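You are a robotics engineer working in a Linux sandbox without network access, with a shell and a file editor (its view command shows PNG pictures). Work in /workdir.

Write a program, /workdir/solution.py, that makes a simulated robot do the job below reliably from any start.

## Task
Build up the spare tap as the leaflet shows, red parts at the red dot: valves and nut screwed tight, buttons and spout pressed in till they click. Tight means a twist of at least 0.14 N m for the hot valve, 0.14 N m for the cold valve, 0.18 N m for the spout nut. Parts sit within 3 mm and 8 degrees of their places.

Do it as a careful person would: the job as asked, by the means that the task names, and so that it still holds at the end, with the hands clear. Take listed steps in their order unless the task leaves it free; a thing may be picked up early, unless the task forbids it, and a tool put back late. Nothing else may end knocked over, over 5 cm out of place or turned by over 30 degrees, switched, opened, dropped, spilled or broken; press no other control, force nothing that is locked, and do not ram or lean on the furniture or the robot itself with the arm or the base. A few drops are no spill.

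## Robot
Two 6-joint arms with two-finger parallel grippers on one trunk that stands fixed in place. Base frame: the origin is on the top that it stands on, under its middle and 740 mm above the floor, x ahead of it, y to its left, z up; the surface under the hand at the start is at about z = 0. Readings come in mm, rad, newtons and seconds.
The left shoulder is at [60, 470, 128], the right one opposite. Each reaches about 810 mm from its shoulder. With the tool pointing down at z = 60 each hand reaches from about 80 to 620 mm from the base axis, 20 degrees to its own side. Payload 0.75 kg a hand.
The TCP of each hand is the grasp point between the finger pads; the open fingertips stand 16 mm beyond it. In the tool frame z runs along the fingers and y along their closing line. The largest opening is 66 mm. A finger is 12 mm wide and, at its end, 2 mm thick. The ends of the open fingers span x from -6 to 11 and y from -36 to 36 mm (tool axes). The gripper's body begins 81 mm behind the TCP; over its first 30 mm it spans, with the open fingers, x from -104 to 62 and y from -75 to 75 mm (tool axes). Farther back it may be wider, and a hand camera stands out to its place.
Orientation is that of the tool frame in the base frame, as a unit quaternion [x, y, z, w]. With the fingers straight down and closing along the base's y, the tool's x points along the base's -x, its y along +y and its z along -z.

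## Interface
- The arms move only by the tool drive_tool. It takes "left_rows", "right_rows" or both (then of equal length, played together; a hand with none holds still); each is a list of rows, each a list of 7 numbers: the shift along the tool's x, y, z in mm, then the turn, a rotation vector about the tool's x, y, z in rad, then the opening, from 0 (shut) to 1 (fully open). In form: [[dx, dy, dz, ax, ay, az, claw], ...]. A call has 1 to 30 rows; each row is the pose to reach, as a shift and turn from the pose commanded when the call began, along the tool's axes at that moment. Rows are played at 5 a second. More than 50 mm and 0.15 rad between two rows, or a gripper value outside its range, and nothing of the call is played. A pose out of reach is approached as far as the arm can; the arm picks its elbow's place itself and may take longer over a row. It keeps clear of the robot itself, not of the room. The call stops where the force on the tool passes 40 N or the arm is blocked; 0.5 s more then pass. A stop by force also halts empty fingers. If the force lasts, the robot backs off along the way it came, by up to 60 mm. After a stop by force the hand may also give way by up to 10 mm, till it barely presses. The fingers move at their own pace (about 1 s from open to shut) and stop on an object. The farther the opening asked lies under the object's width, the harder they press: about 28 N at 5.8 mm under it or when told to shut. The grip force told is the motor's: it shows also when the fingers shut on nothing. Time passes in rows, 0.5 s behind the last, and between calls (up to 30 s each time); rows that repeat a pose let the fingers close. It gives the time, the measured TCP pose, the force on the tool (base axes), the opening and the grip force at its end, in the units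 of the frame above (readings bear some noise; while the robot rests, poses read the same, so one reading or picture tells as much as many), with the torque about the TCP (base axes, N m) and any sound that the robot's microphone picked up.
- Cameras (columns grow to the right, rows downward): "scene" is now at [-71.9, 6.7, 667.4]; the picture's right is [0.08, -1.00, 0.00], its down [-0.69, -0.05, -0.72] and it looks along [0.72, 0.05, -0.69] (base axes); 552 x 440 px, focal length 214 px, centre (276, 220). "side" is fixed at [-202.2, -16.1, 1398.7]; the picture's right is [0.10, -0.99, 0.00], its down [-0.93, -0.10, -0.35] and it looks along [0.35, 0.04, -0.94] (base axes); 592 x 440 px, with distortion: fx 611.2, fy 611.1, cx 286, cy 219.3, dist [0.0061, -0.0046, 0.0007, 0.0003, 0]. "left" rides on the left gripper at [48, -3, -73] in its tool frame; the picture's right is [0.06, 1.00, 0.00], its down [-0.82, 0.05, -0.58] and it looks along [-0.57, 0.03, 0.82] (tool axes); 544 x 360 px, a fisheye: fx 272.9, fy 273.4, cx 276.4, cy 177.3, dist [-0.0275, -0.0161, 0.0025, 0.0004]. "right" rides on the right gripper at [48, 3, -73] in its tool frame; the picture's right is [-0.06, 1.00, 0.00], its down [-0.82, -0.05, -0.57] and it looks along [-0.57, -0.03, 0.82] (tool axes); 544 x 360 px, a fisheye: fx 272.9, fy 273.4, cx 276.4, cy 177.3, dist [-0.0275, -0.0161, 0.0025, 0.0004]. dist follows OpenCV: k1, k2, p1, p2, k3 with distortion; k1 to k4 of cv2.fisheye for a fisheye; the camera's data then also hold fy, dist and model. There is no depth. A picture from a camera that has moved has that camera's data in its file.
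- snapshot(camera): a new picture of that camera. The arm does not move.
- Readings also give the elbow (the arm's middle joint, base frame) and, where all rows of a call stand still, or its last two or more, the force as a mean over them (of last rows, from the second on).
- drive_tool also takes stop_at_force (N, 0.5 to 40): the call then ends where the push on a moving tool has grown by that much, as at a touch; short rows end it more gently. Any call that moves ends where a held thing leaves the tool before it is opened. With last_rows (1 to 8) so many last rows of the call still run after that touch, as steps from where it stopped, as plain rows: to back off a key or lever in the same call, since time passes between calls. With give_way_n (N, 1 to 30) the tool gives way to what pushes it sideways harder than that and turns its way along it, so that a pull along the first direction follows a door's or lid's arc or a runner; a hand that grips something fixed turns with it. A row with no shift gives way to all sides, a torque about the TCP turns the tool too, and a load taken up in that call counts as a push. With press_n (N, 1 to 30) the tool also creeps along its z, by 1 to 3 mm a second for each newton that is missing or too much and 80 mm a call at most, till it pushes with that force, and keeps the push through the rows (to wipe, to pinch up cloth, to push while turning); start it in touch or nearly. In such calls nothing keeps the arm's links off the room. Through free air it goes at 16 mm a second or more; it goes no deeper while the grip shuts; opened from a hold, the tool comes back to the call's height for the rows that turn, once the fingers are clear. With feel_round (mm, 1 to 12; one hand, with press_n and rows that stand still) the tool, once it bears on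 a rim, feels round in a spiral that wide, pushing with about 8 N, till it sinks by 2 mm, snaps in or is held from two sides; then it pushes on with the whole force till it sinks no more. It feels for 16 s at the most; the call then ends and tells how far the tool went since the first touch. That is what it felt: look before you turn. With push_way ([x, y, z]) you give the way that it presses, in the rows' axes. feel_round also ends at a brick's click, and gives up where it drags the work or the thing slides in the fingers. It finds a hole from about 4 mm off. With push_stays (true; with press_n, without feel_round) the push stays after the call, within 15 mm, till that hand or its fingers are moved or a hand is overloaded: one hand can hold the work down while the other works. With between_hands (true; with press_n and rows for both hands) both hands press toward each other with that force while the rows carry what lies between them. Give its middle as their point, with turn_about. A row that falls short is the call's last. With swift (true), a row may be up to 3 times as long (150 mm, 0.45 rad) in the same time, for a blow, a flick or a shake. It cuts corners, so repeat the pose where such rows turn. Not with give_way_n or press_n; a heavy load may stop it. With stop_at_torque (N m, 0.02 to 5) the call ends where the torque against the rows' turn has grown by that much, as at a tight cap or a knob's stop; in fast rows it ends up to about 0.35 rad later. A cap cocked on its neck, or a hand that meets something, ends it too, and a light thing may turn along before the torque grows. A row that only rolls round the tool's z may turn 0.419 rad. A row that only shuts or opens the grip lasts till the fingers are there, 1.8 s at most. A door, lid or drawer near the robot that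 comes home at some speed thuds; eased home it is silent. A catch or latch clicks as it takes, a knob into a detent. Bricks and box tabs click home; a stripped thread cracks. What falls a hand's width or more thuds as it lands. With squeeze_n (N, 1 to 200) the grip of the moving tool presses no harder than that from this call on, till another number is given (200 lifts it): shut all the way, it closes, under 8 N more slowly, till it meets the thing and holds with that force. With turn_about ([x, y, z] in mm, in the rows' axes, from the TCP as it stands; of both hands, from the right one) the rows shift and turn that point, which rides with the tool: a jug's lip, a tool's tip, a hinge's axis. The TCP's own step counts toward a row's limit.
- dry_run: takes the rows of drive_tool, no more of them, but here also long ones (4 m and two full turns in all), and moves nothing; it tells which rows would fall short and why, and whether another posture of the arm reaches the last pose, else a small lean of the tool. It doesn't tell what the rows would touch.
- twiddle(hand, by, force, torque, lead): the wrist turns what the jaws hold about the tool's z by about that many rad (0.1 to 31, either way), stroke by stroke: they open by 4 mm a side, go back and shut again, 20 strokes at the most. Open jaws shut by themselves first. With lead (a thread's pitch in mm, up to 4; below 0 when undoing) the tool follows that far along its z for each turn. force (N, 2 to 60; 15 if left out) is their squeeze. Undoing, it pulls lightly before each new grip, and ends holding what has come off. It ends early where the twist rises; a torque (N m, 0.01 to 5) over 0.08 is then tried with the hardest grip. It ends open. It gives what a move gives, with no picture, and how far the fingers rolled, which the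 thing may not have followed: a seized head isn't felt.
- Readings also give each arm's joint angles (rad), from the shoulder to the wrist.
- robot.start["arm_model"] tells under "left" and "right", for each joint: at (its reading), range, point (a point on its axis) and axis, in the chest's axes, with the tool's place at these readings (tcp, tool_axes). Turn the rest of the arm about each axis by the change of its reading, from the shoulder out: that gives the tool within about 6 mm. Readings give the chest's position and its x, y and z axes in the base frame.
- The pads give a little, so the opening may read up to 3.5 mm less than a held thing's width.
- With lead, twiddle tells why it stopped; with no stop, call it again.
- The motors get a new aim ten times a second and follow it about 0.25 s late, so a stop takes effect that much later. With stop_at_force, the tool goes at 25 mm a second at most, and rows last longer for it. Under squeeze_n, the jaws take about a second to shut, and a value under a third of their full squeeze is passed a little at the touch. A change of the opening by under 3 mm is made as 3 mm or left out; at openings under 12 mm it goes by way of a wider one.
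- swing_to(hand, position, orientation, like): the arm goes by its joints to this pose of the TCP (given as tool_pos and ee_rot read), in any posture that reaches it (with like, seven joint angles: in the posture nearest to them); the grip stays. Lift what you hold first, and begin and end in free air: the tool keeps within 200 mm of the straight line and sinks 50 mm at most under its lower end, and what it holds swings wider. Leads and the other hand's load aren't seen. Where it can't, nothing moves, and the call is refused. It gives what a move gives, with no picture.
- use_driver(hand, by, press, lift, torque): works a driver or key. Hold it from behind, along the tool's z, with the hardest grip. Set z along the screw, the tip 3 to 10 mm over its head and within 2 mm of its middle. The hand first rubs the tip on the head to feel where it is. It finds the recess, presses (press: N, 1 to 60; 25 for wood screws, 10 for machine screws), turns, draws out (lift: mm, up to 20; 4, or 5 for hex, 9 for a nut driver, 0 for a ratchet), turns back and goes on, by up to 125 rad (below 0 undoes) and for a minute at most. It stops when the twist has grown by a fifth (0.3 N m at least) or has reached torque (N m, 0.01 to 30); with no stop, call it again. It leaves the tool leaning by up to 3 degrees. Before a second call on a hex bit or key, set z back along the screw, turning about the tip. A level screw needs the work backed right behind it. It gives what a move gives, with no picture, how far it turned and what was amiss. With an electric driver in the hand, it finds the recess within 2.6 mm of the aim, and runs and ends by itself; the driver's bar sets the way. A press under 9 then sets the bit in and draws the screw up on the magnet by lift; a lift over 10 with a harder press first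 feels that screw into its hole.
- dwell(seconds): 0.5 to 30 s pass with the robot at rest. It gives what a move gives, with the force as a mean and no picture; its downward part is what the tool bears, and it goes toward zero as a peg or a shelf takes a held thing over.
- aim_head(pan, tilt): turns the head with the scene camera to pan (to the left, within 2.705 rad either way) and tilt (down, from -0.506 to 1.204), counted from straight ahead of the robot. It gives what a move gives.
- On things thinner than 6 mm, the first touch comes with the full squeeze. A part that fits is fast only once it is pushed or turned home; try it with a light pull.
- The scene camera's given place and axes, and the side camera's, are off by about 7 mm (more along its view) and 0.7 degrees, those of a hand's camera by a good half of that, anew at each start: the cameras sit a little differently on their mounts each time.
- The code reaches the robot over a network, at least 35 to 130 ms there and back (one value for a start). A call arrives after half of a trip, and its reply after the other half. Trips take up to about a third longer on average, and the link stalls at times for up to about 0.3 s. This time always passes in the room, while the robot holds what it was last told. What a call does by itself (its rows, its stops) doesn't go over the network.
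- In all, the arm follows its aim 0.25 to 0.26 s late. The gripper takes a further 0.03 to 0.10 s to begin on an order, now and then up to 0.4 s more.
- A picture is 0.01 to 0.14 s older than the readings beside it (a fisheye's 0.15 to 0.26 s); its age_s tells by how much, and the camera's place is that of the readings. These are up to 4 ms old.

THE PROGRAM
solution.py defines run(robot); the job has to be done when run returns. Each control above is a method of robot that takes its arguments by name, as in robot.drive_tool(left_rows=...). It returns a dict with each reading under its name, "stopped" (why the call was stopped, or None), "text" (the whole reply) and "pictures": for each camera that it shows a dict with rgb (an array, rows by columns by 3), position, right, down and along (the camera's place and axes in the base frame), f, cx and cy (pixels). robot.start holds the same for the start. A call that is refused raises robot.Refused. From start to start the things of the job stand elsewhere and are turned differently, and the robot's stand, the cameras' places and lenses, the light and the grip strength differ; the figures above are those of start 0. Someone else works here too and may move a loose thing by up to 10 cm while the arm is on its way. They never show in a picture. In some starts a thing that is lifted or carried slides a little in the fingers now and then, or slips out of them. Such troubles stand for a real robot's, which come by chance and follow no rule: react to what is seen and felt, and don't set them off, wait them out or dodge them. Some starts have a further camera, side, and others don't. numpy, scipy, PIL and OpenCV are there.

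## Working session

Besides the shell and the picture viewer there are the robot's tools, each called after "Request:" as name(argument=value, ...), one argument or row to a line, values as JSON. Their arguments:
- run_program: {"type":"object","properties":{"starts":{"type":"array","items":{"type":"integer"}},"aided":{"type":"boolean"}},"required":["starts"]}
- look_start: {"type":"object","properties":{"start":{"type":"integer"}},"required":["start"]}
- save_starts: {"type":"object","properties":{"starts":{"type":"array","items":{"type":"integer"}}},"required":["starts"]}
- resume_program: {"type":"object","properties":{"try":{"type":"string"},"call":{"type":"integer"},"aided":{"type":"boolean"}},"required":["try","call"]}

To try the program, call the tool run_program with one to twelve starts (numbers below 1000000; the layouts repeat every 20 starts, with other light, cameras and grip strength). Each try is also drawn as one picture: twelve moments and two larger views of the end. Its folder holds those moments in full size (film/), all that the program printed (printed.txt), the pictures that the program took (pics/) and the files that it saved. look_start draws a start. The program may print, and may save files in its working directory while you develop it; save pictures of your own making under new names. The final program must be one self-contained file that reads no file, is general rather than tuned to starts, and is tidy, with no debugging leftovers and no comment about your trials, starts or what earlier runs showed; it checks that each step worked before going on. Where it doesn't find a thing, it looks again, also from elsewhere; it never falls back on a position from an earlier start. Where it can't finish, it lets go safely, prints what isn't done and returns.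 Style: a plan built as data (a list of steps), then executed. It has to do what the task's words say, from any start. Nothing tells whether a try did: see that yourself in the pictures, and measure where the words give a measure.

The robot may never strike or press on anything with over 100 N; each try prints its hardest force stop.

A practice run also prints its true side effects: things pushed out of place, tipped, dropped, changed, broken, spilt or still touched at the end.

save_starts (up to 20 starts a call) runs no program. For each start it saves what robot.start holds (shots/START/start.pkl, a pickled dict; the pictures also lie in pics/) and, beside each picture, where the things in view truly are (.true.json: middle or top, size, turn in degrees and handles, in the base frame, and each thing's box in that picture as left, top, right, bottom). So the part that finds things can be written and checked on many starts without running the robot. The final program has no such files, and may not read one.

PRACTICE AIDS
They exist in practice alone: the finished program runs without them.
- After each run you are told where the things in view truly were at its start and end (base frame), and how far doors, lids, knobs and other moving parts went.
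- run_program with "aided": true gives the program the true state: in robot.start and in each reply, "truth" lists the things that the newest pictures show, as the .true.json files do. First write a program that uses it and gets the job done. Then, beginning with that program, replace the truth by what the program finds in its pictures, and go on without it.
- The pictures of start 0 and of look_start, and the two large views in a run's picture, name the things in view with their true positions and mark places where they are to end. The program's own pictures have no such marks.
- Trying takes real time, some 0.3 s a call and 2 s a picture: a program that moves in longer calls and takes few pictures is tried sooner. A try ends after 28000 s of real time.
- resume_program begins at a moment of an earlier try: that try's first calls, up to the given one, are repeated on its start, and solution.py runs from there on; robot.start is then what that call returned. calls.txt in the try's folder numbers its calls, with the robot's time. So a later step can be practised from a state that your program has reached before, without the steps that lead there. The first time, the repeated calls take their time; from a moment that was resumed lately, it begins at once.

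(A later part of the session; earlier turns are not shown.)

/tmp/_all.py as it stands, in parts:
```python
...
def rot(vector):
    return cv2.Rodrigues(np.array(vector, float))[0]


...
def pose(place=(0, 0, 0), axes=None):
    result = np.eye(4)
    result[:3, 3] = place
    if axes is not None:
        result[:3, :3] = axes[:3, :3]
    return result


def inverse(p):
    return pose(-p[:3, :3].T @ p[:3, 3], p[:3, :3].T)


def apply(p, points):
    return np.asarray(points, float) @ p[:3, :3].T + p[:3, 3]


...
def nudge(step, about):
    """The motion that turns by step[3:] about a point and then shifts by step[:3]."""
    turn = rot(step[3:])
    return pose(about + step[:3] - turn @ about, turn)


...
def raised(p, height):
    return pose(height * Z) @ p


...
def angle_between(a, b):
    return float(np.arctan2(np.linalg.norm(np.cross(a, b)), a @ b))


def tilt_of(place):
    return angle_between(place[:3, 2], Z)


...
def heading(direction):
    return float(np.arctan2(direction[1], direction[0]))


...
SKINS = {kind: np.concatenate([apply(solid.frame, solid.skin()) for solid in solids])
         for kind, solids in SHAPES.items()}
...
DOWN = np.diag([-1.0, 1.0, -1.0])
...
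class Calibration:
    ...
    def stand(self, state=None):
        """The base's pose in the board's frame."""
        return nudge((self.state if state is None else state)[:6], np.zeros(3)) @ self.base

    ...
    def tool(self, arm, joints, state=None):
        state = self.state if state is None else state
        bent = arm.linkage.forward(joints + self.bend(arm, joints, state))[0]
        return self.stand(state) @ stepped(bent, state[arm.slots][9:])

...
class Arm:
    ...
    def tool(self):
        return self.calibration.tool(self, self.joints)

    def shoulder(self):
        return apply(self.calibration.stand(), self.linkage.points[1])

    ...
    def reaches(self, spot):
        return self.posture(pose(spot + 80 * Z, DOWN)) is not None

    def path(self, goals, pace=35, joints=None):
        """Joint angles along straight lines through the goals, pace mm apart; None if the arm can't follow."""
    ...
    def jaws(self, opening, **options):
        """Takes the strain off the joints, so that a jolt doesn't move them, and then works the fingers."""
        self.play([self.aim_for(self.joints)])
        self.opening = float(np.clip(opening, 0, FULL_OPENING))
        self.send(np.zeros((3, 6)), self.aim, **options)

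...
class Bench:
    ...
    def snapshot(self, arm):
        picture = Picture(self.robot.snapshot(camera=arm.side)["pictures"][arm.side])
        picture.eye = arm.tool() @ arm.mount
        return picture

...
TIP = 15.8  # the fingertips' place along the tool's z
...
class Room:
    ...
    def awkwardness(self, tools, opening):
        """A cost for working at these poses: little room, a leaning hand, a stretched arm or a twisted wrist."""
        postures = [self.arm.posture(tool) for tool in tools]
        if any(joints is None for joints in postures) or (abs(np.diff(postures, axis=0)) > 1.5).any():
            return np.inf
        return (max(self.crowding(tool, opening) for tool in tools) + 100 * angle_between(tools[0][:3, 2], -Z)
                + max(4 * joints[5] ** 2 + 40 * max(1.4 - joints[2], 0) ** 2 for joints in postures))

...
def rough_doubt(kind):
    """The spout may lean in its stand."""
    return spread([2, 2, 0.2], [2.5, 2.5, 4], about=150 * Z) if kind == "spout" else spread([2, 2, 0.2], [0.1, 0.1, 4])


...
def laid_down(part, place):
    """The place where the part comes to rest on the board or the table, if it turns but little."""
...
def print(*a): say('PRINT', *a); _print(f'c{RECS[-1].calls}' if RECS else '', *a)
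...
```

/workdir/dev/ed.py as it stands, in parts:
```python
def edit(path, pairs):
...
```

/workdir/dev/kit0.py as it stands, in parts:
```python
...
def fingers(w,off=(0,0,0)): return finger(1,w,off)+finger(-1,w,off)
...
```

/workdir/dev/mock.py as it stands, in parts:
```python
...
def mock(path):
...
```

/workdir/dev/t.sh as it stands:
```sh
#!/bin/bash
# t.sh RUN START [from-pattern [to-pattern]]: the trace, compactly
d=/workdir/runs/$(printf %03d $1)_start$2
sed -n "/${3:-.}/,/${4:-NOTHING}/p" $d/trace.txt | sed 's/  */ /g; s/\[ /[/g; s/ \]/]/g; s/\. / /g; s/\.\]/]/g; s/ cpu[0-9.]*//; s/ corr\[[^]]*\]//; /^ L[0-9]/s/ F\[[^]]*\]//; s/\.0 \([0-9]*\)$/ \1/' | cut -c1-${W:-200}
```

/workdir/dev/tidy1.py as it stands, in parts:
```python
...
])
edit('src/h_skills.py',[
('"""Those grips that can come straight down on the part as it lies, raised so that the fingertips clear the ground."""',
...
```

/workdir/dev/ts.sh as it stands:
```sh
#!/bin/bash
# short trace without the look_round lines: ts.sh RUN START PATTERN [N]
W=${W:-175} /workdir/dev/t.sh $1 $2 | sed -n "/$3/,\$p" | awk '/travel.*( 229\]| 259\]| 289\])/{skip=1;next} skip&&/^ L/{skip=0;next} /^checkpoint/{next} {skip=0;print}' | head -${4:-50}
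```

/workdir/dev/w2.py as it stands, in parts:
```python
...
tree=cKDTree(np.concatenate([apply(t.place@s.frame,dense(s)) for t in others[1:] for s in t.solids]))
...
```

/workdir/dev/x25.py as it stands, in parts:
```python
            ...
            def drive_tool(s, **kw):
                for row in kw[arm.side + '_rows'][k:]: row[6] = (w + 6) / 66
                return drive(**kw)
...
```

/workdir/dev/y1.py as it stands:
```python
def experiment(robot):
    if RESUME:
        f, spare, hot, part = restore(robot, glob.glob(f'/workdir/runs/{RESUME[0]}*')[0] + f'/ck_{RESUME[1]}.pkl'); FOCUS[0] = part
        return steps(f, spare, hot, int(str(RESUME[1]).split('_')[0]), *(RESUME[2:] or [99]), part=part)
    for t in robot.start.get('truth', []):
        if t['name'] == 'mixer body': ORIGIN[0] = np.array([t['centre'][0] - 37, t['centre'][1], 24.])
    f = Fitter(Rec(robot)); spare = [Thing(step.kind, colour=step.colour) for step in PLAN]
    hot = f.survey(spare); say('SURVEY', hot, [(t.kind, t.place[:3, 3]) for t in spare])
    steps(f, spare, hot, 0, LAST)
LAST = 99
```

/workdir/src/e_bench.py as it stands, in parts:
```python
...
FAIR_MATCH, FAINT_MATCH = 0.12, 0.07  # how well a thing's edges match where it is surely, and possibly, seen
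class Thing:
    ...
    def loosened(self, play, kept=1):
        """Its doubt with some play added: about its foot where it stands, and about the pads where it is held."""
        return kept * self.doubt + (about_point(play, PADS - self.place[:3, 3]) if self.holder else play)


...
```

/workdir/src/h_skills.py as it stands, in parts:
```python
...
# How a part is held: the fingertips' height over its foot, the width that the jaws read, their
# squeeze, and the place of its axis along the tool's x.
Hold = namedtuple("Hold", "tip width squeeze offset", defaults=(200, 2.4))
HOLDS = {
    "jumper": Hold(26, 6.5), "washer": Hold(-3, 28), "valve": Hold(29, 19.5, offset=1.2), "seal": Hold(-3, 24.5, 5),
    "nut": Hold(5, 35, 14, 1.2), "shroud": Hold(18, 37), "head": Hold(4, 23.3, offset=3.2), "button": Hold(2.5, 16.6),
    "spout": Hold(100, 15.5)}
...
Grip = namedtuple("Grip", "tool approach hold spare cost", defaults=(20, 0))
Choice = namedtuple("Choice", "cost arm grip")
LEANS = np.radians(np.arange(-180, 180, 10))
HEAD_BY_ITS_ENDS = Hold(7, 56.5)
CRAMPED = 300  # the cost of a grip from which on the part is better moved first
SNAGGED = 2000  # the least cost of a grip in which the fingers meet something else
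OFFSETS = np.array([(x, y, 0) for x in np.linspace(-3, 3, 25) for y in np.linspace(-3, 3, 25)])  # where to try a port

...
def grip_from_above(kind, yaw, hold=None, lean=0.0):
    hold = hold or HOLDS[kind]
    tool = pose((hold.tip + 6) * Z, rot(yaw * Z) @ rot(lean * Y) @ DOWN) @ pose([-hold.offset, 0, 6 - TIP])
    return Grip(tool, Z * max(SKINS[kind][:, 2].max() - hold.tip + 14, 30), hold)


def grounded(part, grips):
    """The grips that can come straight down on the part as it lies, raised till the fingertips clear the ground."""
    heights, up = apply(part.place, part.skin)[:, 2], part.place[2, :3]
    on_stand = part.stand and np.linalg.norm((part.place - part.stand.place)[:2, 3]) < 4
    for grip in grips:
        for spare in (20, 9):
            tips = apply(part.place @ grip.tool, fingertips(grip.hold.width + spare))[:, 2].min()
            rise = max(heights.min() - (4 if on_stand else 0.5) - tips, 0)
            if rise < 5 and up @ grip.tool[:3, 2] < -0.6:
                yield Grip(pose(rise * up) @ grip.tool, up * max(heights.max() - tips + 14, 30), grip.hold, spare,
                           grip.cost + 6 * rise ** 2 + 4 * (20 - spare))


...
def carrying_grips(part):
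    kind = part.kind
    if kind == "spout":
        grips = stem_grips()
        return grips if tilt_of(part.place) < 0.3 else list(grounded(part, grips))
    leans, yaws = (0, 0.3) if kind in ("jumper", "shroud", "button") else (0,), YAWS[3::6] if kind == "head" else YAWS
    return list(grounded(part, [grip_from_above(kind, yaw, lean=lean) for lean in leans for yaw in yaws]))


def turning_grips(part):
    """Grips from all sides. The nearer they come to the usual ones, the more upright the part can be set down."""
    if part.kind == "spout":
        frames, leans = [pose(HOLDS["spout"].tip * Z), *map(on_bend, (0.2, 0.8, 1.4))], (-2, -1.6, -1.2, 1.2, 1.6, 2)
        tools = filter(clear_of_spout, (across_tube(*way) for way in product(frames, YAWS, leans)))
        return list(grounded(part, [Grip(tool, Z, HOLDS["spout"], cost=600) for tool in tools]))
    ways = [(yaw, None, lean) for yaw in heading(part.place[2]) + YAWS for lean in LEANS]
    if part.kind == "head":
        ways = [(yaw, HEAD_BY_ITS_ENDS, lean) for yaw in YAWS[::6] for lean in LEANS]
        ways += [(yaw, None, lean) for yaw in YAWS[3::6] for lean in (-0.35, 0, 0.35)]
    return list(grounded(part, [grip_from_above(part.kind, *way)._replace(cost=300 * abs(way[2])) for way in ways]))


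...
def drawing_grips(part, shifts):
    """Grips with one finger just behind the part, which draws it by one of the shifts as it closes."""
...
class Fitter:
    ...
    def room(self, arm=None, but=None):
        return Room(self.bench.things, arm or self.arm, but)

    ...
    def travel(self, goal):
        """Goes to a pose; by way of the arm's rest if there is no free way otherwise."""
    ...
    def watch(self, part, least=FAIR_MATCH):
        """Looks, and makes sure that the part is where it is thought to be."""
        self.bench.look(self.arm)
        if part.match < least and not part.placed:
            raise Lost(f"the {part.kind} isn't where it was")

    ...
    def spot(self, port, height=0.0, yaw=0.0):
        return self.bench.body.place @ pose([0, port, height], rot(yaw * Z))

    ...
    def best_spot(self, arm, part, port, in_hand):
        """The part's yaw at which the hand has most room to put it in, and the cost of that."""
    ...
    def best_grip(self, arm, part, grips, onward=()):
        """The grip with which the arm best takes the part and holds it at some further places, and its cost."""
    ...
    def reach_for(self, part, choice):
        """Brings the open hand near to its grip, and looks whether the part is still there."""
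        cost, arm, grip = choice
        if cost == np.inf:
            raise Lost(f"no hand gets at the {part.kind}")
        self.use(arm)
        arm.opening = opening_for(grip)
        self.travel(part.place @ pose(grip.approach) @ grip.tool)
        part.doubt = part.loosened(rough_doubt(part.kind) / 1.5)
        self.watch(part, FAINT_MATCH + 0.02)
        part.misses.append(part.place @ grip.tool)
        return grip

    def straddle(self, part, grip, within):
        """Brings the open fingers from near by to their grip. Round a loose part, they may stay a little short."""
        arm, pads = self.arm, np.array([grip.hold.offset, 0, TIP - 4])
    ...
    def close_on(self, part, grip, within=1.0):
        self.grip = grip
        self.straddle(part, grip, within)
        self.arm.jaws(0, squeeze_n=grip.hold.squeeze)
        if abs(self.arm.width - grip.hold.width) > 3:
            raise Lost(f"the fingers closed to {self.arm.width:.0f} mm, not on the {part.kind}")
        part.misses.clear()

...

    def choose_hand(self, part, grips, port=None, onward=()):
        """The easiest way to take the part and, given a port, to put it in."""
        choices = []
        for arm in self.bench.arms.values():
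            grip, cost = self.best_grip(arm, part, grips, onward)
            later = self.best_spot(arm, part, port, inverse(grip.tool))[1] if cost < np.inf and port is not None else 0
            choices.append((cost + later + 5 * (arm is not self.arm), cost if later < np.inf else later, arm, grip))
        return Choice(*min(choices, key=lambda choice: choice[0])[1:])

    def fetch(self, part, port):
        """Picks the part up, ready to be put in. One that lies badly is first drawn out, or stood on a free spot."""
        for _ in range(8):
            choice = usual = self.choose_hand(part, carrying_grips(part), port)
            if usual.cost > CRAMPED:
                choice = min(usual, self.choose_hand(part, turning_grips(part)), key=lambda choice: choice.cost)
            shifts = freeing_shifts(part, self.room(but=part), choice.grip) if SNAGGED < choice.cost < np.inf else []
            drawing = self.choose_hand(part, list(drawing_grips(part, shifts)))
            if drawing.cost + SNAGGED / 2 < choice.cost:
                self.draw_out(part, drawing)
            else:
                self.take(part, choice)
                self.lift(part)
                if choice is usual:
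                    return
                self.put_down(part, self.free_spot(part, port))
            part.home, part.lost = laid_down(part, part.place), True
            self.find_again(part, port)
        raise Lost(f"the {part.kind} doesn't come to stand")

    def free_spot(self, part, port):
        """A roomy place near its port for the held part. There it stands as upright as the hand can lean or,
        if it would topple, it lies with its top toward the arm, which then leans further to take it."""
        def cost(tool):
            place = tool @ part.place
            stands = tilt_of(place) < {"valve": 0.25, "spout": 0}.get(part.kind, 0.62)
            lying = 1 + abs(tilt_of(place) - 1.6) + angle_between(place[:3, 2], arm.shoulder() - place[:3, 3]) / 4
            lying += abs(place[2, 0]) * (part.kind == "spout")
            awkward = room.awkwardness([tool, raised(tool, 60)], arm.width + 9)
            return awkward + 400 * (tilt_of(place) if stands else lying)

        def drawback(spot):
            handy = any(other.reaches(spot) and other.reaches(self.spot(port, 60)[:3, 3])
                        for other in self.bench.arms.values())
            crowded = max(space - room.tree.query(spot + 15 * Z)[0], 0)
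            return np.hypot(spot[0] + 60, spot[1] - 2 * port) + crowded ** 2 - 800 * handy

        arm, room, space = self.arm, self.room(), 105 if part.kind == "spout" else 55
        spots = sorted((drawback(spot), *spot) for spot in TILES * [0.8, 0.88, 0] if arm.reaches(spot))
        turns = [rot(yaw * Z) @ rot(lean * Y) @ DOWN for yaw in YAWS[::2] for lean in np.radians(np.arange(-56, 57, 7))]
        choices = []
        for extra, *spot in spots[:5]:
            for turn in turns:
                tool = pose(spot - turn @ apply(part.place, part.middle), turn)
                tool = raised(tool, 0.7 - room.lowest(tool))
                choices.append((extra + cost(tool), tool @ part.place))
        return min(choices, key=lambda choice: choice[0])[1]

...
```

```bash
cd /workdir; python3 - <<'E'
import sys; sys.path.insert(0,'dev'); from ed import edit
edit('src/h_skills.py',[
(("""        \"\"\"A roomy place near its port for the held part.""","""        def drawback(spot):"""),
'''        """A roomy place near its port for the held part. There it stands as upright as the hand can lean or,
        if it would topple, it lies so that the hand can lean far toward its top to take it anew."""
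        def cost(tool):
            place, awkward = tool @ part.place, room.awkwardness([tool, raised(tool, 60)], arm.width + 9)
            if awkward == np.inf or tilt_of(place) < {"valve": 0.25, "spout": 0}.get(part.kind, 0.62):
                return awkward + 400 * tilt_of(place)
            anew = pose(tool[:3, 3], rot(heading(-place[:3, 2]) * Z) @ rot(-0.95 * Y) @ DOWN)
            lying = 1 + abs(tilt_of(place) - 1.6) + angle_between(place[:3, 2], arm.shoulder() - place[:3, 3]) / 12
            lying += abs(place[2, 0]) * (part.kind == "spout")
            return awkward + 400 * lying + min(room.awkwardness([raised(anew, 10), raised(anew, 55)], 45), 700)

'''),
("""        self.travel(part.place @ pose(grip.approach) @ grip.tool)
        part.doubt = part.loosened(rough_doubt(part.kind) / 1.5)
        self.watch(part, FAINT_MATCH + 0.02)
        part.misses.append(part.place @ grip.tool)
""","""        part.misses.append(part.place @ grip.tool)
        self.travel(part.place @ pose(grip.approach) @ grip.tool)
        part.doubt = part.loosened(rough_doubt(part.kind) / 1.5)
        self.watch(part, FAINT_MATCH + 0.02)
"""),
])
E
cat dev/ed.py; grep -n "def free_spot" -A 34 src/h_skills.py; cat src/e_bench.py | sed -n 1,167p
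```

```text
def edit(path, pairs):
    path='/workdir/'+path; s=open(path).read()
    for a,b in pairs:
        if isinstance(a,tuple):
            assert s.count(a[0])==1,(path,a,s.count(a[0]))
            i=s.index(a[0]); j=s.index(a[1],i+1) if a[1] else len(s); s=s[:i]+b+s[j:]
        else:
            assert s.count(a)==1,(path,a,s.count(a)); s=s.replace(a,b)
    open(path,'w').write(s)
435:    def free_spot(self, part, port):
436-        """A roomy place near its port for the held part. There it stands as upright as the hand can lean or,
437-        if it would topple, it lies so that the hand can lean far toward its top to take it anew."""
438-        def cost(tool):
439-            place, awkward = tool @ part.place, room.awkwardness([tool, raised(tool, 60)], arm.width + 9)
440-            if awkward == np.inf or tilt_of(place) < {"valve": 0.25, "spout": 0}.get(part.kind, 0.62):
441-                return awkward + 400 * tilt_of(place)
442-            anew = pose(tool[:3, 3], rot(heading(-place[:3, 2]) * Z) @ rot(-0.95 * Y) @ DOWN)
443-            lying = 1 + abs(tilt_of(place) - 1.6) + angle_between(place[:3, 2], arm.shoulder() - place[:3, 3]) / 12
444-            lying += abs(place[2, 0]) * (part.kind == "spout")
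445-            return awkward + 400 * lying + min(room.awkwardness([raised(anew, 10), raised(anew, 55)], 45), 700)
446-
447-        def drawback(spot):
448-            handy = any(other.reaches(spot) and other.reaches(self.spot(port, 60)[:3, 3])
449-                        for other in self.bench.arms.values())
450-            crowded = max(space - room.tree.query(spot + 15 * Z)[0], 0)
451-            return np.hypot(spot[0] + 60, spot[1] - 2 * port) + crowded ** 2 - 800 * handy
452-
453-        arm, room, space = self.arm, self.room(), 105 if part.kind == "spout" else 55
454-        spots = sorted((drawback(spot), *spot) for spot in TILES * [0.8, 0.88, 0] if arm.reaches(spot))
455-        turns = [rot(yaw * Z) @ rot(lean * Y) @ DOWN for yaw in YAWS[::2] for lean in np.radians(np.arange(-56, 57, 7))]
456-        choices = []
457-        for extra, *spot in spots[:5]:
458-            for turn in turns:
459-                tool = pose(spot - turn @ apply(part.place, part.middle), turn)
460-                tool = raised(tool, 0.7 - room.lowest(tool))
461-                choices.append((extra + cost(tool), tool @ part.place))
462-        return min(choices, key=lambda choice: choice[0])[1]
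463-
464-    def put_down(self, part, place):
465-        self.travel(raised(place, 40) @ inverse(part.place))
466-        self.sees_load(part)
467-        self.arm.move(*[raised(place, height) @ inverse(part.place) for height in (6, 3, 0)], pace=8)
468-        self.let_go(part, 50 * Z)
469-


# ---------------------------------------------------------------------------
# The bench: where the things are, kept up to date from the hands' pictures
# ---------------------------------------------------------------------------

# How far a thing may move between two pictures.
STANDING = spread([0.25, 0.25, 0.05], [0.05, 0.05, 0.1])
FIXTURES = {"board": 0 * STANDING, "body": spread([0.15, 0.15, 0], [0, 0, 0.03])}
IN_HAND = spread([0.03, 0.1, 0.4], [0.4, 0.4, 0.3])

PADS = np.array([2.4, 0, 12])  # the middle of a grip in the tool's frame
SWELLING = 0.02  # the share by which a shiny part may look bigger or smaller than it is
FAIR_MATCH, FAINT_MATCH = 0.12, 0.07  # how well a thing's edges match where it is surely, and possibly, seen


class Thing:
    """A thing's place and doubt are in the board's frame or, while an arm holds it, in that tool's frame.
    Its home is where it was last picked up; it is placed once the hand has brought it all the way into its port.
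    Its misses are the tool's poses in the grips that have failed since the last good one."""

    def __init__(self, kind, place=None, doubt=None, colour=None):
        self.kind, self.colour, self.solids, self.skin = kind, colour, SHAPES[kind], SKINS[kind]
        self.middle = self.skin.mean(0)
        self.place, self.doubt = place, doubt
        self.holder = self.stand = self.home = None
        self.placed = self.lost = False
        self.match, self.misses = 0.0, []

    def where(self):
        return self.place if self.holder is None else self.holder.tool() @ self.place

    def hand_to(self, holder):
        place, self.holder = self.where(), holder
        self.place = place if holder is None else inverse(holder.tool()) @ place
        self.doubt = self.loosened(spread([0.35, 0.3, 0.6], [1, 2, 1]), 0)

    def loosened(self, play, kept=1):
        """Its doubt with some play added: about its foot where it stands, and about the pads where it is held."""
        return kept * self.doubt + (about_point(play, PADS - self.place[:3, 3]) if self.holder else play)


class Sighting:
    """A fit of a hand's camera, and of all things in its view, to one picture."""

    def __init__(self, things, arm, picture, camera_doubt):
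        self.arm, self.picture = arm, picture
        picture.fingers = [(finger_shape(arm.width), inverse(arm.mount))]
        self.expected = picture.eye = arm.tool() @ arm.mount
        self.places = {thing: thing.place for thing in things}
        self.doubts = {thing: thing.loosened(IN_HAND if thing.holder else FIXTURES.get(thing.kind, STANDING))
                       for thing in things}
        self.matches, self.samples, self.match, self.camera_doubt = {}, {}, 0.0, camera_doubt
        firm = [thing for thing in things if not thing.holder and np.trace(thing.doubt[:3, :3]) < 5]
        self.search_camera(firm)
        self.search_things([thing for thing in things if thing not in firm])
        self.refine(things, camera_doubt)

    def frame(self, thing):
        if thing.holder is self.arm:
            return self.picture.eye @ inverse(self.arm.mount)
        return thing.holder.tool() if thing.holder else np.eye(4)

    def where(self, thing):
        return self.frame(thing) @ self.places[thing]

    def scenery(self, but=None):
        return [(thing.solids, self.where(thing)) for thing in self.places if thing is not but]

    def outlines(self, things):
        found = {thing: visible_edges(self.picture, thing.solids, self.where(thing), self.scenery(thing))
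                 for thing in things}
        return {thing: rows for thing, rows in found.items() if len(rows) >= 8}

    def search_camera(self, things):
        rows = np.concatenate([np.zeros((0, 3, 3)), *self.outlines(things).values()])
        if len(rows) >= 30:
            step = search([(self.picture, rows)], self.expected[:3, 3], self.camera_doubt)
            self.picture.eye = inverse(nudge(step, self.expected[:3, 3])) @ self.expected

    def search_things(self, things):
        for thing, rows in self.outlines(things).items():
            axes = turning(self.frame(thing))
            step = search([(self.picture, rows)], self.where(thing)[:3, 3], axes @ self.doubts[thing] @ axes.T)
            self.places[thing] = stepped(self.places[thing], axes.T @ step)

    def refine(self, things, camera_doubt):
        """Fits the poses, and for each part also how much bigger it looks than its shape."""
        picture = self.picture
        for widths in ((3, 2, 1.3), (1.3, 0.9)):
            outlines = self.outlines(things)
            if not outlines:
                return
            edges, eye = Edges([(picture, np.concatenate(list(outlines.values())))], 7), picture.eye[:3, 3]
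            owner = np.repeat(np.arange(len(outlines)), [len(rows) for rows in outlines.values()])
            standing = np.array([thing.holder is not self.arm for thing in outlines])[owner]
            rates = [-edges.rates(eye) * standing[:, None]]
            doubts, back = [camera_doubt], [step_to(picture.eye, self.expected)]
            for i, thing in enumerate(outlines):
                own = edges.rates(self.where(thing)[:3, 3]) * (owner == i)[:, None]
                sight = (edges.points[owner == i] - eye).mean(0)
                rates += [own @ turning(self.frame(thing)), own[:, :3] @ sight[:, None]]
                doubts += [self.doubts[thing], 1e-10 if thing.kind in FIXTURES else SWELLING ** 2]
                back += [step_to(self.places[thing], thing.place), [0]]
            rates = np.hstack(rates)
            step, known = settle(edges, rates, np.linalg.inv(block_diag(*doubts)), np.concatenate(back), widths)
            picture.eye = stepped(picture.eye, step[:6])
            for thing, own in zip(outlines, step[6:].reshape(-1, 7)):
                self.places[thing] = stepped(self.places[thing], own[:6])
        matches, remaining = edges.match(rates @ step), np.linalg.inv(known)
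        self.camera_doubt = remaining[:6, :6]
        self.match = matches[standing].sum() / (standing.sum() + 10)
        for i, thing in enumerate(outlines):
            self.doubts[thing] = remaining[7 * i + 6:7 * i + 12, 7 * i + 6:7 * i + 12]
            self.matches[thing], self.samples[thing] = matches[owner == i].mean(), (owner == i).sum()


def find_board(robot):
    """The board's rough pose in the base frame, from the head's camera."""
    shot = robot.start["pictures"]["scene"]
    for pan, tilt in ((0, 0.95), (0.3, 0.85), (-0.3, 0.85), (0, 0.7), (0, 0.8)):
        finds = [locate([Picture(shot)], SHAPES["board"][:1], pose([320, y, 24]), spread([60, 70, 5], [0.5, 0.5, 8]))
                 for y in (0, -60, 60)]
        best = max(finds, key=lambda find: find.match)
        if best.match > 0.24:
            return best.place
        robot.aim_head(pan=pan, tilt=tilt)
        shot = robot.snapshot(camera="scene")["pictures"]["scene"]
    raise Setback("the board isn't in sight")


class Bench:
    """The arms and the things on the board."""

    def __init__(self, robot):
        self.robot = robot
        self.calibration = Calibration(inverse(find_board(robot)), spread([8, 8, 6], [0.6, 0.6, 1]))
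        self.arms = {side: Arm(robot, side, self.calibration) for side in ("left", "right")}
        self.board = Thing("board", np.eye(4), spread(0.01, 0.001))
        self.body = Thing("body", pose([10, 0, 0]), spread([0.5, 0.5, 0.01], [0.005, 0.005, 0.3]))
        self.things = [self.board, self.body]

    def snapshot(self, arm):
        picture = Picture(self.robot.snapshot(camera=arm.side)["pictures"][arm.side])
        picture.eye = arm.tool() @ arm.mount
        return picture

    def look(self, arm, picture=None):
        """Takes a picture and learns from it where the hand is, and the things that match it.
        Where it matches badly, the board may have slid."""
        picture = picture or self.snapshot(arm)
        rates = self.calibration.camera_rates(arm)
        for slide in (0, 4, 12):
            doubt = self.calibration.doubt.copy()
            doubt[:6, :6] += spread([slide, slide, 0], [0, 0, slide / 5])
            sighting = Sighting(self.things, arm, picture, rates @ doubt @ rates.T)
            if sighting.match > FAIR_MATCH + 0.03 * (slide > 0):
                self.calibration.doubt = doubt
                self.calibration.learn(rates, step_to(sighting.expected, picture.eye), sighting.camera_doubt)
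                break
        else:
            sighting = Sighting(self.things, arm, picture, rates @ self.calibration.doubt @ rates.T)
        for thing in self.things:
            thing.match = sighting.matches.get(thing, 0.0) * (thing.holder is arm or sighting.match > FAIR_MATCH)
            if thing.match > FAINT_MATCH:
                thing.place, thing.doubt = sighting.places[thing], sighting.doubts[thing]
        return sighting
```

```bash
cd /workdir; python3 - <<'E'
import sys; sys.path.insert(0,'dev'); from ed import edit
edit('src/h_skills.py',[
("""        self.arm.jaws(0, squeeze_n=grip.hold.squeeze)
        if abs(""","""        self.arm.jaws(0, squeeze_n=grip.hold.squeeze)
        if part.kind == "seal" and 5 < self.arm.width < grip.hold.width - 3:  # off its stand, it squashes
            self.arm.jaws(grip.hold.width - 2.4)
        if abs("""),
])
E
cat dev/b.sh; grep -h "checkpoint 6_1\|checkpoint 11_1\|checkpoint 4_[23]" runs/072_start{148,143,140}/trace.txt; dev/b.sh dev/y1.py "('072_start148','6_1',7)"; sed -n '465,472p' runs/072_start148/calls.txt | cut -c1-100
cat > dev/w6.py <<'E'
"""chains of standing a lying part up"""
from mock import *
kind=sys.argv[1]; N=int(sys.argv[2]); n={'jumper':0,'valve':4,'nut':7,'shroud':8,'head':10,'button':12,'spout':14}[kind]
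f,spare,hot=mock(f'/workdir/runs/{os.environ.get("R","072_start140")}/ck_{n}.pkl'); b=f.bench; P=lib._print
rng=np.random.default_rng(int(os.environ.get('SEED',1)))
for k in range(N):
    side=(1,-1)[k%2]; v=max([t for t in spare if t.kind==kind],key=lambda t:side*t.place[1,3]); home=v.place; port=75*side*(kind not in('nut','spout'))
    f.arm=b.arms['left' if side>0 else 'right']; room=f.room(but=v)
    while 1:
        v.place=laid_down(v,pose([rng.uniform(-100,90),side*rng.uniform(60,260),30],rot(rng.uniform(0,6.3)*Z)@rot(rng.choice([1.6] if kind in('valve','jumper','spout') else [1.6,3.14])*X)))
        if room.tree.query(apply(v.place,v.skin))[0].min()>12: break
    t0=time.time(); line=f'{k} at{v.place[:2,3].round()}'
    for it in range(6):
        choice=usual=f.choose_hand(v,carrying_grips(v),port)
        if usual[0]>CRAMPED: choice=min(usual,f.choose_hand(v,turning_grips(v)),key=lambda c:c[0])
        line+=f' | {choice.cost:.0f}{choice.arm.side[0]}'
        if choice is usual or choice.cost==np.inf: break
        f.arm=choice.arm; f.arm.width=choice.grip.hold.width; v.holder=f.arm; v.place=inverse(choice.grip.tool)
        place=f.free_spot(v,port); v.holder=None; line+=f' own{choice.grip.cost:.0f} {place[:2,3].round()} h{np.degrees(heading(place[:3,2])):.0f} t{np.degrees(tilt_of(place)):.0f}'
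        v.place=laid_down(v,nudge(np.r_[0,0,0,0,0,rng.uniform(-.25,.25)],apply(place,v.middle))@place)
    P(line,f'{time.time()-t0:.0f}s',flush=True); v.place=home
E
cd dev; export OMP_NUM_THREADS=1 OPENBLAS_NUM_THREADS=1; (timeout 1500 python3 w6.py valve 8 > /tmp/w6a.txt 2>&1 &)
```

```text
#!/bin/bash
# usage: dev/b.sh dev/yN.py ["(run, checkpoint[, last])"]
cd /workdir
cat src/[a-y]_*.py dev/devfoot.py $1 > solution.py
echo "import glob; RESUME = ${2:-None}" >> solution.py
python3 -m py_compile solution.py
checkpoint 6_1 after call 471
checkpoint 11_1 after call 1004
checkpoint 6_1 after call 623
checkpoint 11_1 after call 1374
checkpoint 4_2 after call 422
checkpoint 4_3 after call 762
checkpoint 6_1 after call 2455
465 911.8 s drive_tool
466 912.6 s drive_tool
467 914.0 s drive_tool
468 914.8 s drive_tool
469 916.4 s drive_tool
470 917.2 s drive_tool
471 922.2 s drive_tool
472 923.1 s drive_tool
```

Request:
resume_program(
  try="072_start148",
  call=471,
  aided=true,
)

```text
start 148: the program ran to its end; ended at 1389 s after 209 calls; force stops 0; side effects: none; picture: runs/073_start148/film.png
truly, at the start (base frame, mm): valve jumper middle [223.0, 90.0, 42.0], turned -90.0 degrees; fibre washer middle [223.0, 30.0, 35.0], turned -90.0 degrees; valve shroud middle [368.0, 95.0, 41.0], turned -90.0 degrees; cross head middle [338.0, 190.0, 33.0], turned -110.0 degrees; valve jumper middle [223.0, -230.0, 42.0], turned -90.0 degrees; fibre washer middle [223.0, -170.0, 35.0], turned -90.0 degrees; valve shroud middle [368.0, -235.0, 41.0], turned -90.0 degrees; cross head middle [338.0, -330.0, 33.0], turned -70.0 degrees; spout seal middle [223.0, -35.0, 36.0], turned -90.0 degrees; hot valve middle [298.0, 105.0, 60.0], turned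 -90.0 degrees; index button middle [253.0, 175.0, 30.0], turned -90.0 degrees; cold valve middle [298.0, -245.0, 60.0], turned -90.0 degrees; index button middle [253.0, -315.0, 30.0], turned -90.0 degrees; spout nut middle [223.0, -105.0, 33.0], turned -90.0 degrees; swan neck spout middle [425.0, -255.0, 117.0], turned -180.0 degrees; mixer body middle [350.0, -70.0, 56.0], turned -90.0 degrees
truly, at the end (base frame, mm): valve jumper middle [324.0, 4.0, 78.0], turned -75.0 degrees; fibre washer middle [323.0, 4.0, 81.0], turned -145.0 degrees; valve shroud middle [368.0, 95.0, 41.0], turned -90.0 degrees; cross head middle [338.0, 190.0, 33.0], turned -110.0 degrees; valve jumper middle [323.0, -145.0, 78.0], turned -87.0 degrees; fibre washer middle [322.0, -145.0, 81.0], turned -107.0 degrees; valve shroud middle [368.0, -235.0, 41.0], turned -90.0 degrees; cross head middle [338.0, -330.0, 33.0], turned -70.0 degrees; spout seal middle [264.0, -64.0, 26.0], turned -137.0 degrees; hot valve middle [324.0, 5.0, 106.0], turned -88.0 degrees; index button middle [253.0, 175.0, 30.0], turned -90.0 degrees; cold valve middle [323.0, -145.0, 106.0], turned -89.0 degrees; index button middle [253.0, -315.0, 30.0], turned -90.0 degrees; spout nut middle [223.0, -105.0, 33.0], turned -90.0 degrees; swan neck spout middle [424.0, -255.0, 117.0], turned -180.0 degrees; mixer body middle [350.0, -71.0, 56.0], turned -90.0 degrees
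c471 seal onto the middle port: resumed
c524 seal onto the middle port: the seal doesn't show in the fingers
c534 seal onto the middle port: the seal doesn't show in the fingers
c577 seal onto the middle port: the seal doesn't show in the fingers
c623 seal onto the middle port: the seal doesn't show in the fingers
c670 seal onto the middle port: the seal doesn't show in the fingers
c680 seal onto the middle port: the seal doesn't show in the fingers
c680 on.py", line 2030, in lay_ring
    self.drop_ring(part, port)
    
  File "solution.py", line 1993, in drop_ring
    yaw, rim = self.bring(part, port), FITS[part.kind].stages[0]
               
  File "solution.py", line 1945, in bring
    self.watch_load(part)
    
  File "solution.py", line 1615, in watch_load
    raise Lost(f"the {part.kind} doesn't show in the fingers")
<run_path>.Lost: the seal doesn't show in the fingers

c680 wall 669 cpu 128
```

```bash
cd /workdir; W=150 dev/ts.sh 73 148 "STEP 6" 70 | grep -v "m0.00/0" | head -48; cat /tmp/w6a.txt; cat dev/vm.py
```

```text
STEP 6 seal onto the middle port
PRINT seal onto the middle port: resumed
 jaws 0.0 -> 0.0 grip 0.1
 travel r c486 to[-108.7 -268 215] yaw41 miss[-1.5 -0.7 -2.3] elbow2.03
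 travel l c494 to[-86.2 3.5 63.6] yaw17 miss[2.3 0.5 -2.3] elbow0.71
 travel l c496 to[-86.2 27.1 63.6] yaw-17 miss[-0.1 0.2 3] elbow0.93
 travel l c498 to[-72.9 46.6 63.6] yaw-52 miss[0.2 0.5 -1.3] elbow1.05
 inspect True seal at[-48.3 15.3 1.8] tilt0 m0.33/279 true(array([-48., 15., 2]), -121.0, 0)
 choose_hand 42 right lean0 spare20 own37
 choose_hand inf left
 travel l c500 to[-114.6 412.1 214.4] yaw-40 miss[-1.2 0.9 -2.4] elbow2.03
 travel r c501 to[-45.9 15.3 45.3] yaw-0 miss[0.9 -0.6 -0.8] elbow1.50
 L164 r c502 m0.31 | seal m0.36/83 at[-48.3 15.3 0.1] tilt[-0.1 0] yaw105 true[-48 15 0.2] -121 0
 L165 r c504 m0.32 | seal m0.32/106 at[-48.5 15.3 0.1] tilt[-0.1 -0] yaw105 true[-48 15 0.2] -121 0
 trim None c506 miss[0.5 0.2 -0.3]
 jaws 0 -> 12.1 grip 4.2
 jaws 22.1 -> 22.2 grip 0.2
 L166 r c511 m0.33 | seal m0.34/84 at[-48.4 15 0.1] tilt[-0.2 0] yaw105 true[-48 15 0.2] -122 0
 L167 r c513 m0.31 | seal m0.03/84 at[-48.3 15.1 27.7] tilt[-0.2 0.1] yaw105 hand[0.6 0 15.7] true[-48 14 0.2] -122 0
 travel r c514 to[4.5 -10.8 110.9] yaw60 miss[-2.1 -1.7 -1.9] elbow1.78
 L168 r c515 m0.30 | seal m0.09/64 at[12.2 1.7 79.4] tilt[-0.5 -1.8] yaw165 hand[3.6 0.1 35.7] true[-48 14 0.2] -122 0
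 L169 r c517 m0.30 | seal m0.00/67 at[11.5 -1.7 73.9] tilt[-0.2 -0.2] yaw164 hand[3.6 0.1 35.7] true[-48 14 0.2] -122 0
 trim None c519 miss[0.6 -0.8 -1.6]
 L170 r c520 m0.29 | seal m0.03/61 at[9.5 0.5 67.7] tilt[-0 -0.2] yaw165 hand[10.5 -0.8 40.3] true[-48 14 0.2] -122 0
 trim None c523 miss[-0.1 -0.2 -0.8]
 L171 r c524 m0.27 | seal m0.07/57 at[10.2 0.1 67.1] tilt[-0.4 -0.1] yaw165 hand[15.3 -3.9 41.3] true[-48 14 0.2] -122 0
PRINT seal onto the middle port: the seal doesn't show in the fingers
 jaws 22.1 -> 22.2 grip 0.0
 travel r c529 to[-108.6 -268 214.8] yaw41 miss[-0.1 -0.3 0] elbow2.04
 L172 r c530 m0.32 | seal m0.02/60 at[-117.2 -280.2 173.5] tilt[24.6 30.1] yaw142 hand[15.3 -3.9 41.3] true[-48 14 0.2] -122 0
 travel r c531 to[5.3 -16.3 116.5] yaw73 miss[-1.6 0.2 -1.5] elbow1.96
 L173 r c532 m0.26 | seal m0.11/60 at[14.9 -0.2 81.6] tilt[-5.9 -1.4] yaw176 hand[7 1.7 40.4] true[-48 14 0.2] -122 0
 L174 r c534 m0.30 | seal m0.02/60 at[9.2 -1.4 72.6] tilt[-0.2 -0.2] yaw180 hand[7 1.7 40.4] true[-48 14 0.2] -122 0
PRINT seal onto the middle port: the seal doesn't show in the fingers
 jaws 0 -> 0.0 grip 15.3
 travel r c549 to[-108.5 -268.1 214.8] yaw41 miss[-1 -2.1 -0.5] elbow2.04
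 travel l c556 to[-86.3 2.6 63.6] yaw17 miss[2.2 0.5 -2.1] elbow0.70
 travel l c558 to[-86.3 26.2 63.6] yaw-17 miss[0.8 0.8 0.7] elbow0.92
 travel l c560 to[-73 45.7 63.6] yaw-52 miss[-0.5 -0.2 -0.2] elbow1.04
 inspect True seal at[-48.4 14.3 1.8] tilt0 m0.33/279 true(array([-48., 14., 2]), -122.0, 0)
 choose_hand 42 right lean0 spare20 own37
 choose_hand inf left
 travel l c562 to[-114.7 412 214.3] yaw-40 miss[-1.4 1 -2.8] elbow2.02
 travel r c563 to[-46 14.3 45.3] yaw0 miss[0.6 -1.1 0.4] elbow1.50
 L186 r c564 m0.31 | seal m0.35/83 at[-48.4 14.3 0] tilt[-0.1 0] yaw-135 true[-48 14 0.2] -122 0
 L187 r c566 m0.32 | seal m0.32/106 at[-48.6 14.3 0.1] tilt[-0.1 -0] yaw-135 true[-48 14 0.2] -122 0
 trim None c566 miss[0.1 -0.1 -0.4]
 jaws 0 -> 11.4 grip 7.3
0 at[-95. 211.] | 369l own262 [-90. 169.] h90 t8 | 0l 19s
1 at[ -72. -157.] | 415r own367 [ -69. -160.] h-150 t91 | 366r own262 [ -91. -170.] h-60 t8 | 0r 37s
2 at[-80. 187.] | 426l own367 [-87. 178.] h-120 t14 | 0l 19s
3 at[ -51. -213.] | 367r own262 [ -91. -170.] h-60 t8 | 0r 17s
4 at[ 74. 198.] | 464l own419 [-90. 148.] h90 t94 | 365l own262 [-90. 169.] h90 t8 | 0l 35s
5 at[ -65. -195.] | 351l own262 [-90. 169.] h90 t8 | 0l own0 [-90. 172.] h0 t0 | 0l own0 [-90. 172.] h0 t0 | 0l own0 [-90. 172.] h0 t0 | 0l own0 [-90. 172.] h0 t0 | 0l own0 [-90. 172.] h0 t0 138s
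6 at[-89. 188.] | 388r own314 [ -94. -170.] h-30 t11 | 0r own0 [ -90. -172.] h0 t0 | 0r own0 [ -90. -172.] h0 t0 | 0r own0 [ -90. -172.] h0 t0 | 0r own0 [ -90. -172.] h0 t0 | 0r own0 [ -90. -172.] h0 t0 168s
7 at[ -92. -225.] | 367r own262 [ -91. -170.] h-60 t8 | 0r 20s
"""view looks from several runs: vm.py 64_41:173 64_42:178 ... [-n] [-s S] [-c C]"""
import argparse
from lib import *
p=argparse.ArgumentParser(); p.add_argument('items',nargs='*'); p.add_argument('-c',type=int,default=2); p.add_argument('-s',type=float,default=1.4)
p.add_argument('--crop',nargs=4,type=int); p.add_argument('-n',action='store_true'); p.add_argument('-b',action='store_true'); A=p.parse_args()
ims=[]
for it in A.items:
    r,idx=it.split(':'); d='/workdir/runs/%03d_start%s'%(int(r.split('_')[0]),r.split('_')[1])
    for s in idx.split(','):
      for i in range(int(s.split('-')[0]),int(s.split('-')[-1])+1):
        b,a,c=loadlook(f'{d}/L{i:03d}.pkl','before' if A.b else 'after'); c.name=r+' '+c.name
        ims.append(draw(c,[],S=A.s,crop=A.crop) if A.n else overlay(b,a,c,S=A.s,crop=A.crop))
sheet(ims,A.c)
```

```bash
cd /workdir; cat > solution.py <<'E'
import numpy as np
def run(robot):
    def go(dz, w, n=3, **k):
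        r = robot.drive_tool(right_rows=[[0, 0, dz * (i + 1) / n, 0, 0, 0, w / 66] for i in range(n)] + [[0, 0, dz, 0, 0, 0, w / 66]], **k)
        return f"w{r['right_grip_width']} f{r['right_gripper_force']} {r['stopped'] or ''}"
    def see():
        r = robot.snapshot(camera='right'); return [(t['centre'], t.get('size')) for t in r['truth'] if 'seal' in t['name']]
    for w, sq in ((21, 5), (18, 5), (0, 2), (0, 5)):
        print(w, sq, go(0, w, squeeze_n=sq), see(), go(-25, w, 6), see(), go(25, w, 6), go(0, 40))
E
```

```text
(no output)
```

Request:
resume_program(
  try="073_start148",
  call=506,
  aided=true,
)

```text
start 148: the program ran to its end; ended at 1041 s after 24 calls; force stops 2, the hardest at 51 N; side effects: none; picture: runs/074_start148/film.png
truly, at the start (base frame, mm): valve jumper middle [223.0, 90.0, 42.0], turned -90.0 degrees; fibre washer middle [223.0, 30.0, 35.0], turned -90.0 degrees; valve shroud middle [368.0, 95.0, 41.0], turned -90.0 degrees; cross head middle [338.0, 190.0, 33.0], turned -110.0 degrees; valve jumper middle [223.0, -230.0, 42.0], turned -90.0 degrees; fibre washer middle [223.0, -170.0, 35.0], turned -90.0 degrees; valve shroud middle [368.0, -235.0, 41.0], turned -90.0 degrees; cross head middle [338.0, -330.0, 33.0], turned -70.0 degrees; spout seal middle [223.0, -35.0, 36.0], turned -90.0 degrees; hot valve middle [298.0, 105.0, 60.0], turned -90.0 degrees; index button middle [253.0, 175.0, 30.0], turned -90.0 degrees; cold valve middle [298.0, -245.0, 60.0], turned -90.0 degrees; index button middle [253.0, -315.0, 30.0], turned -90.0 degrees; spout nut middle [223.0, -105.0, 33.0], turned -90.0 degrees; swan neck spout middle [425.0, -255.0, 117.0], turned -180.0 degrees; mixer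 body middle [350.0, -70.0, 56.0], turned -90.0 degrees
truly, at the end (base frame, mm): valve shroud middle [368.0, 95.0, 41.0], turned -90.0 degrees; cross head middle [338.0, 190.0, 33.0], turned -110.0 degrees; valve shroud middle [368.0, -235.0, 41.0], turned -90.0 degrees; cross head middle [338.0, -330.0, 33.0], turned -70.0 degrees; spout seal middle [259.0, -56.0, 26.0], turned -136.0 degrees; hot valve middle [324.0, 5.0, 106.0], turned -88.0 degrees; index button middle [253.0, 175.0, 30.0], turned -90.0 degrees; cold valve middle [323.0, -145.0, 106.0], turned -89.0 degrees; index button middle [253.0, -315.0, 30.0], turned -90.0 degrees; spout nut middle [223.0, -105.0, 33.0], turned -90.0 degrees; swan neck spout middle [424.0, -255.0, 117.0], turned -180.0 degrees; mixer board middle [313.0, -70.0, 30.0], turned -90.0 degrees; mixer body middle [350.0, -71.0, 56.0], turned -90.0 degrees; mixer leaflet middle [570.0, 188.0, 133.0], turned -89.0 degrees
21 5 w19.8 f0.7  [([265.0, -55.0, 26.0], [25.0, 25.0, 4.0])] w20.5 f0.0  [([264.0, -56.0, 26.0], [25.0, 25.0, 4.0])] w20.5 f0.1  w40.5 f0.0 
18 5 w18.7 f0.1  [([263.0, -51.0, 25.0], [25.0, 25.0, 4.0])] w18.7 f0.0  [([263.0, -51.0, 26.0], [25.0, 25.0, 4.0])] w18.7 f0.1  w39.6 f0.1 
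0 2 w0.0 f0.1  [([263.0, -51.0, 26.0], [25.0, 25.0, 4.0])] w0.0 f0.1  [([263.0, -51.0, 26.0], [25.0, 25.0, 4.0])] w0.0 f0.0  w40.0 f0.1 
0 5 w11.7 f5.3  [([262.0, -52.0, 26.0], [25.0, 25.0, 4.0])] w10.3 f0.0 stopped in row 5 (right hand): the force on the tool passed its limit at 40 N (the readings are from after the stop); the commanded pose is now the measured one [([260.0, -57.0, 26.0], [25.0, 25.0, 4.0])] w0.0 f13.0 stopped in row 7 (right hand): the force on the tool passed its limit at 51 N (the readings are from after the stop); the commanded pose is now the measured one w40.0 f0.0
```

```bash
cd /workdir; python3 - <<'E'
import sys; sys.path.insert(0,'dev'); from ed import edit
edit('src/h_skills.py',[
("""        if part.kind == "seal" and 5 < self.arm.width < grip.hold.width - 3:  # off its stand, it squashes
            self.arm.jaws(grip.hold.width - 2.4)
""",""),
("""# squeeze, and the place of its axis along the tool's x.
Hold = namedtuple("Hold", "tip width squeeze offset", defaults=(200, 2.4))""",
"""# squeeze, and the place of its axis along the tool's x and y.
Hold = namedtuple("Hold", "tip width squeeze offset aside", defaults=(200, 2.4, 0))"""),
("""HEAD_BY_ITS_ENDS = Hold(7, 56.5)
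""","""HEAD_BY_ITS_ENDS, SEAL_BY_ITS_WALL = Hold(7, 56.5), Hold(-3, 5.5, 12, 3.2, 8.5)
"""),
("""pose([-hold.offset, 0, 6 - TIP])
    return Grip(tool, Z * max(SKINS[kind][:, 2].max() - hold.tip + 14, 30), hold)
""","""pose([-hold.offset, -hold.aside, 6 - TIP])
    return Grip(tool, Z * max(SKINS[kind][:, 2].max() - hold.tip + 14, 30), hold, 9 if hold.aside else 20)


def on_stand(part):
    return part.stand and np.linalg.norm((part.place - part.stand.place)[:2, 3]) < 4


def hold_for(part):
    \"\"\"Off its stand, the seal would squash between the fingers.\"\"\"
    return SEAL_BY_ITS_WALL if part.kind == "seal" and not on_stand(part) else HOLDS[part.kind]
"""),
("""    on_stand = part.stand and np.linalg.norm((part.place - part.stand.place)[:2, 3]) < 4
    for grip in grips:
        for spare in (20, 9):""","""    for grip in grips:
        for spare in {grip.spare, 9}:"""),
("(4 if on_stand else 0.5)","(4 if on_stand(part) else 0.5)"),
("""    return list(grounded(part, [grip_from_above(kind, yaw, lean=lean) for lean in leans for yaw in yaws]))""",
"""    return list(grounded(part, [grip_from_above(kind, yaw, hold_for(part), lean) for lean in leans for yaw in yaws]))"""),
("ways = [(yaw, None, lean) for yaw in heading","ways = [(yaw, hold_for(part), lean) for yaw in heading"),
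(("    def choose_hand(","    def fetch("),'''    def choose_hand(self, part, grips, afterwards=None, onward=()):
        """The easiest way to take the part, also by what an arm and a grip cost afterwards."""
        choices = []
        for arm in self.bench.arms.values():
            grip, cost = self.best_grip(arm, part, grips, onward)
            later = afterwards(arm, grip) if afterwards and cost < np.inf else 0
            choices.append((cost + later + 5 * (arm is not self.arm), cost if later < np.inf else later, arm, grip))
        return Choice(*min(choices, key=lambda choice: choice[0])[1:])

    def serves(self, arm, port):
        return arm.reaches(self.spot(port, 60)[:3, 3])

'''),
(("        for _ in range(8):\n            choice = usual","            shifts = freeing"),'''        def putting_in(arm, grip):
            return self.best_spot(arm, part, port, inverse(grip.tool))[1]

        def handing_over(arm, _):
            return 0 if self.serves(arm, port) else 400

        for _ in range(8):
            choice = usual = self.choose_hand(part, carrying_grips(part), putting_in)
            if usual.cost > CRAMPED:
                other = self.choose_hand(part, turning_grips(part), handing_over)
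                choice = other if other.cost < usual.cost else usual
'''),
(("        def drawback(spot):","        turns = [rot(yaw"),'''        def drawback(spot):
            handy = any(other.reaches(spot) for other in serving)
            crowded = max(space - room.tree.query(spot + 15 * Z)[0], 0)
            return np.hypot(spot[0] + 60, spot[1] - 2 * port) + crowded ** 2 - 800 * handy

        arm, room = self.arm, self.room()
        serving = [other for other in self.bench.arms.values() if self.serves(other, port)]
        space = 105 if part.kind == "spout" else 55 if tilt_of(part.place) < 2.7 else 42
        spots = sorted((drawback(spot), *spot) for spot in SPOTS if arm.reaches(spot))
'''),
("""OFFSETS = np""","""SPOTS = np.array([(x, y, 0) for x in (-90, -55, 0, 45, 90) for y in np.linspace(-275, 275, 13)])  # to put parts down
OFFSETS = np"""),
("self.choose_hand(part, list(drawing_grips(part, shifts)))","self.choose_hand(part, list(drawing_grips(part, shifts)))"),
])
E
grep -n "choose_hand" src/h_skills.py; awk 'length>120{print FILENAME": "FNR}' src/*.py; sed -i 's/choice=usual=f.choose_hand(v,carrying_grips(v),port)/choice=usual=f.choose_hand(v,carrying_grips(v),lambda a,g:f.best_spot(a,v,port,inverse(g.tool))[1])/; s/f.choose_hand(v,turning_grips(v))/f.choose_hand(v,turning_grips(v),lambda a,g:400*(not f.serves(a,port)))/' dev/w6.py dev/w2.py
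cd dev; export OMP_NUM_THREADS=1 OPENBLAS_NUM_THREADS=1; python3 mock.py 31;  cd ..; dev/b.sh dev/y1.py "('072_start148','6_1',7)"; cd dev; (timeout 900 python3 w6.py valve 10 > /tmp/w6a.txt 2>&1 &)
```

```text
415:    def choose_hand(self, part, grips, afterwards=None, onward=()):
436:            choice = usual = self.choose_hand(part, carrying_grips(part), putting_in)
438:                other = self.choose_hand(part, turning_grips(part), handing_over)
441:            drawing = self.choose_hand(part, list(drawing_grips(part, shifts)))
692:            self.take(part, self.choose_hand(part, carrying_grips(part)))
772:            cost, arm, grip = choice = self.choose_hand(part, swivel_grips(), onward=places[3::3])
799:        self.take(part, self.choose_hand(part, [bend_grip(1), bend_grip(-1)]))
0l infl 0r infl 2r infl 2l infl 0l infl 0r infl 2l infl 4l infl 66r infl 0l infl 2l infl 5r infl 0r infl 0l infl 38r infl 40l 137l ok
```

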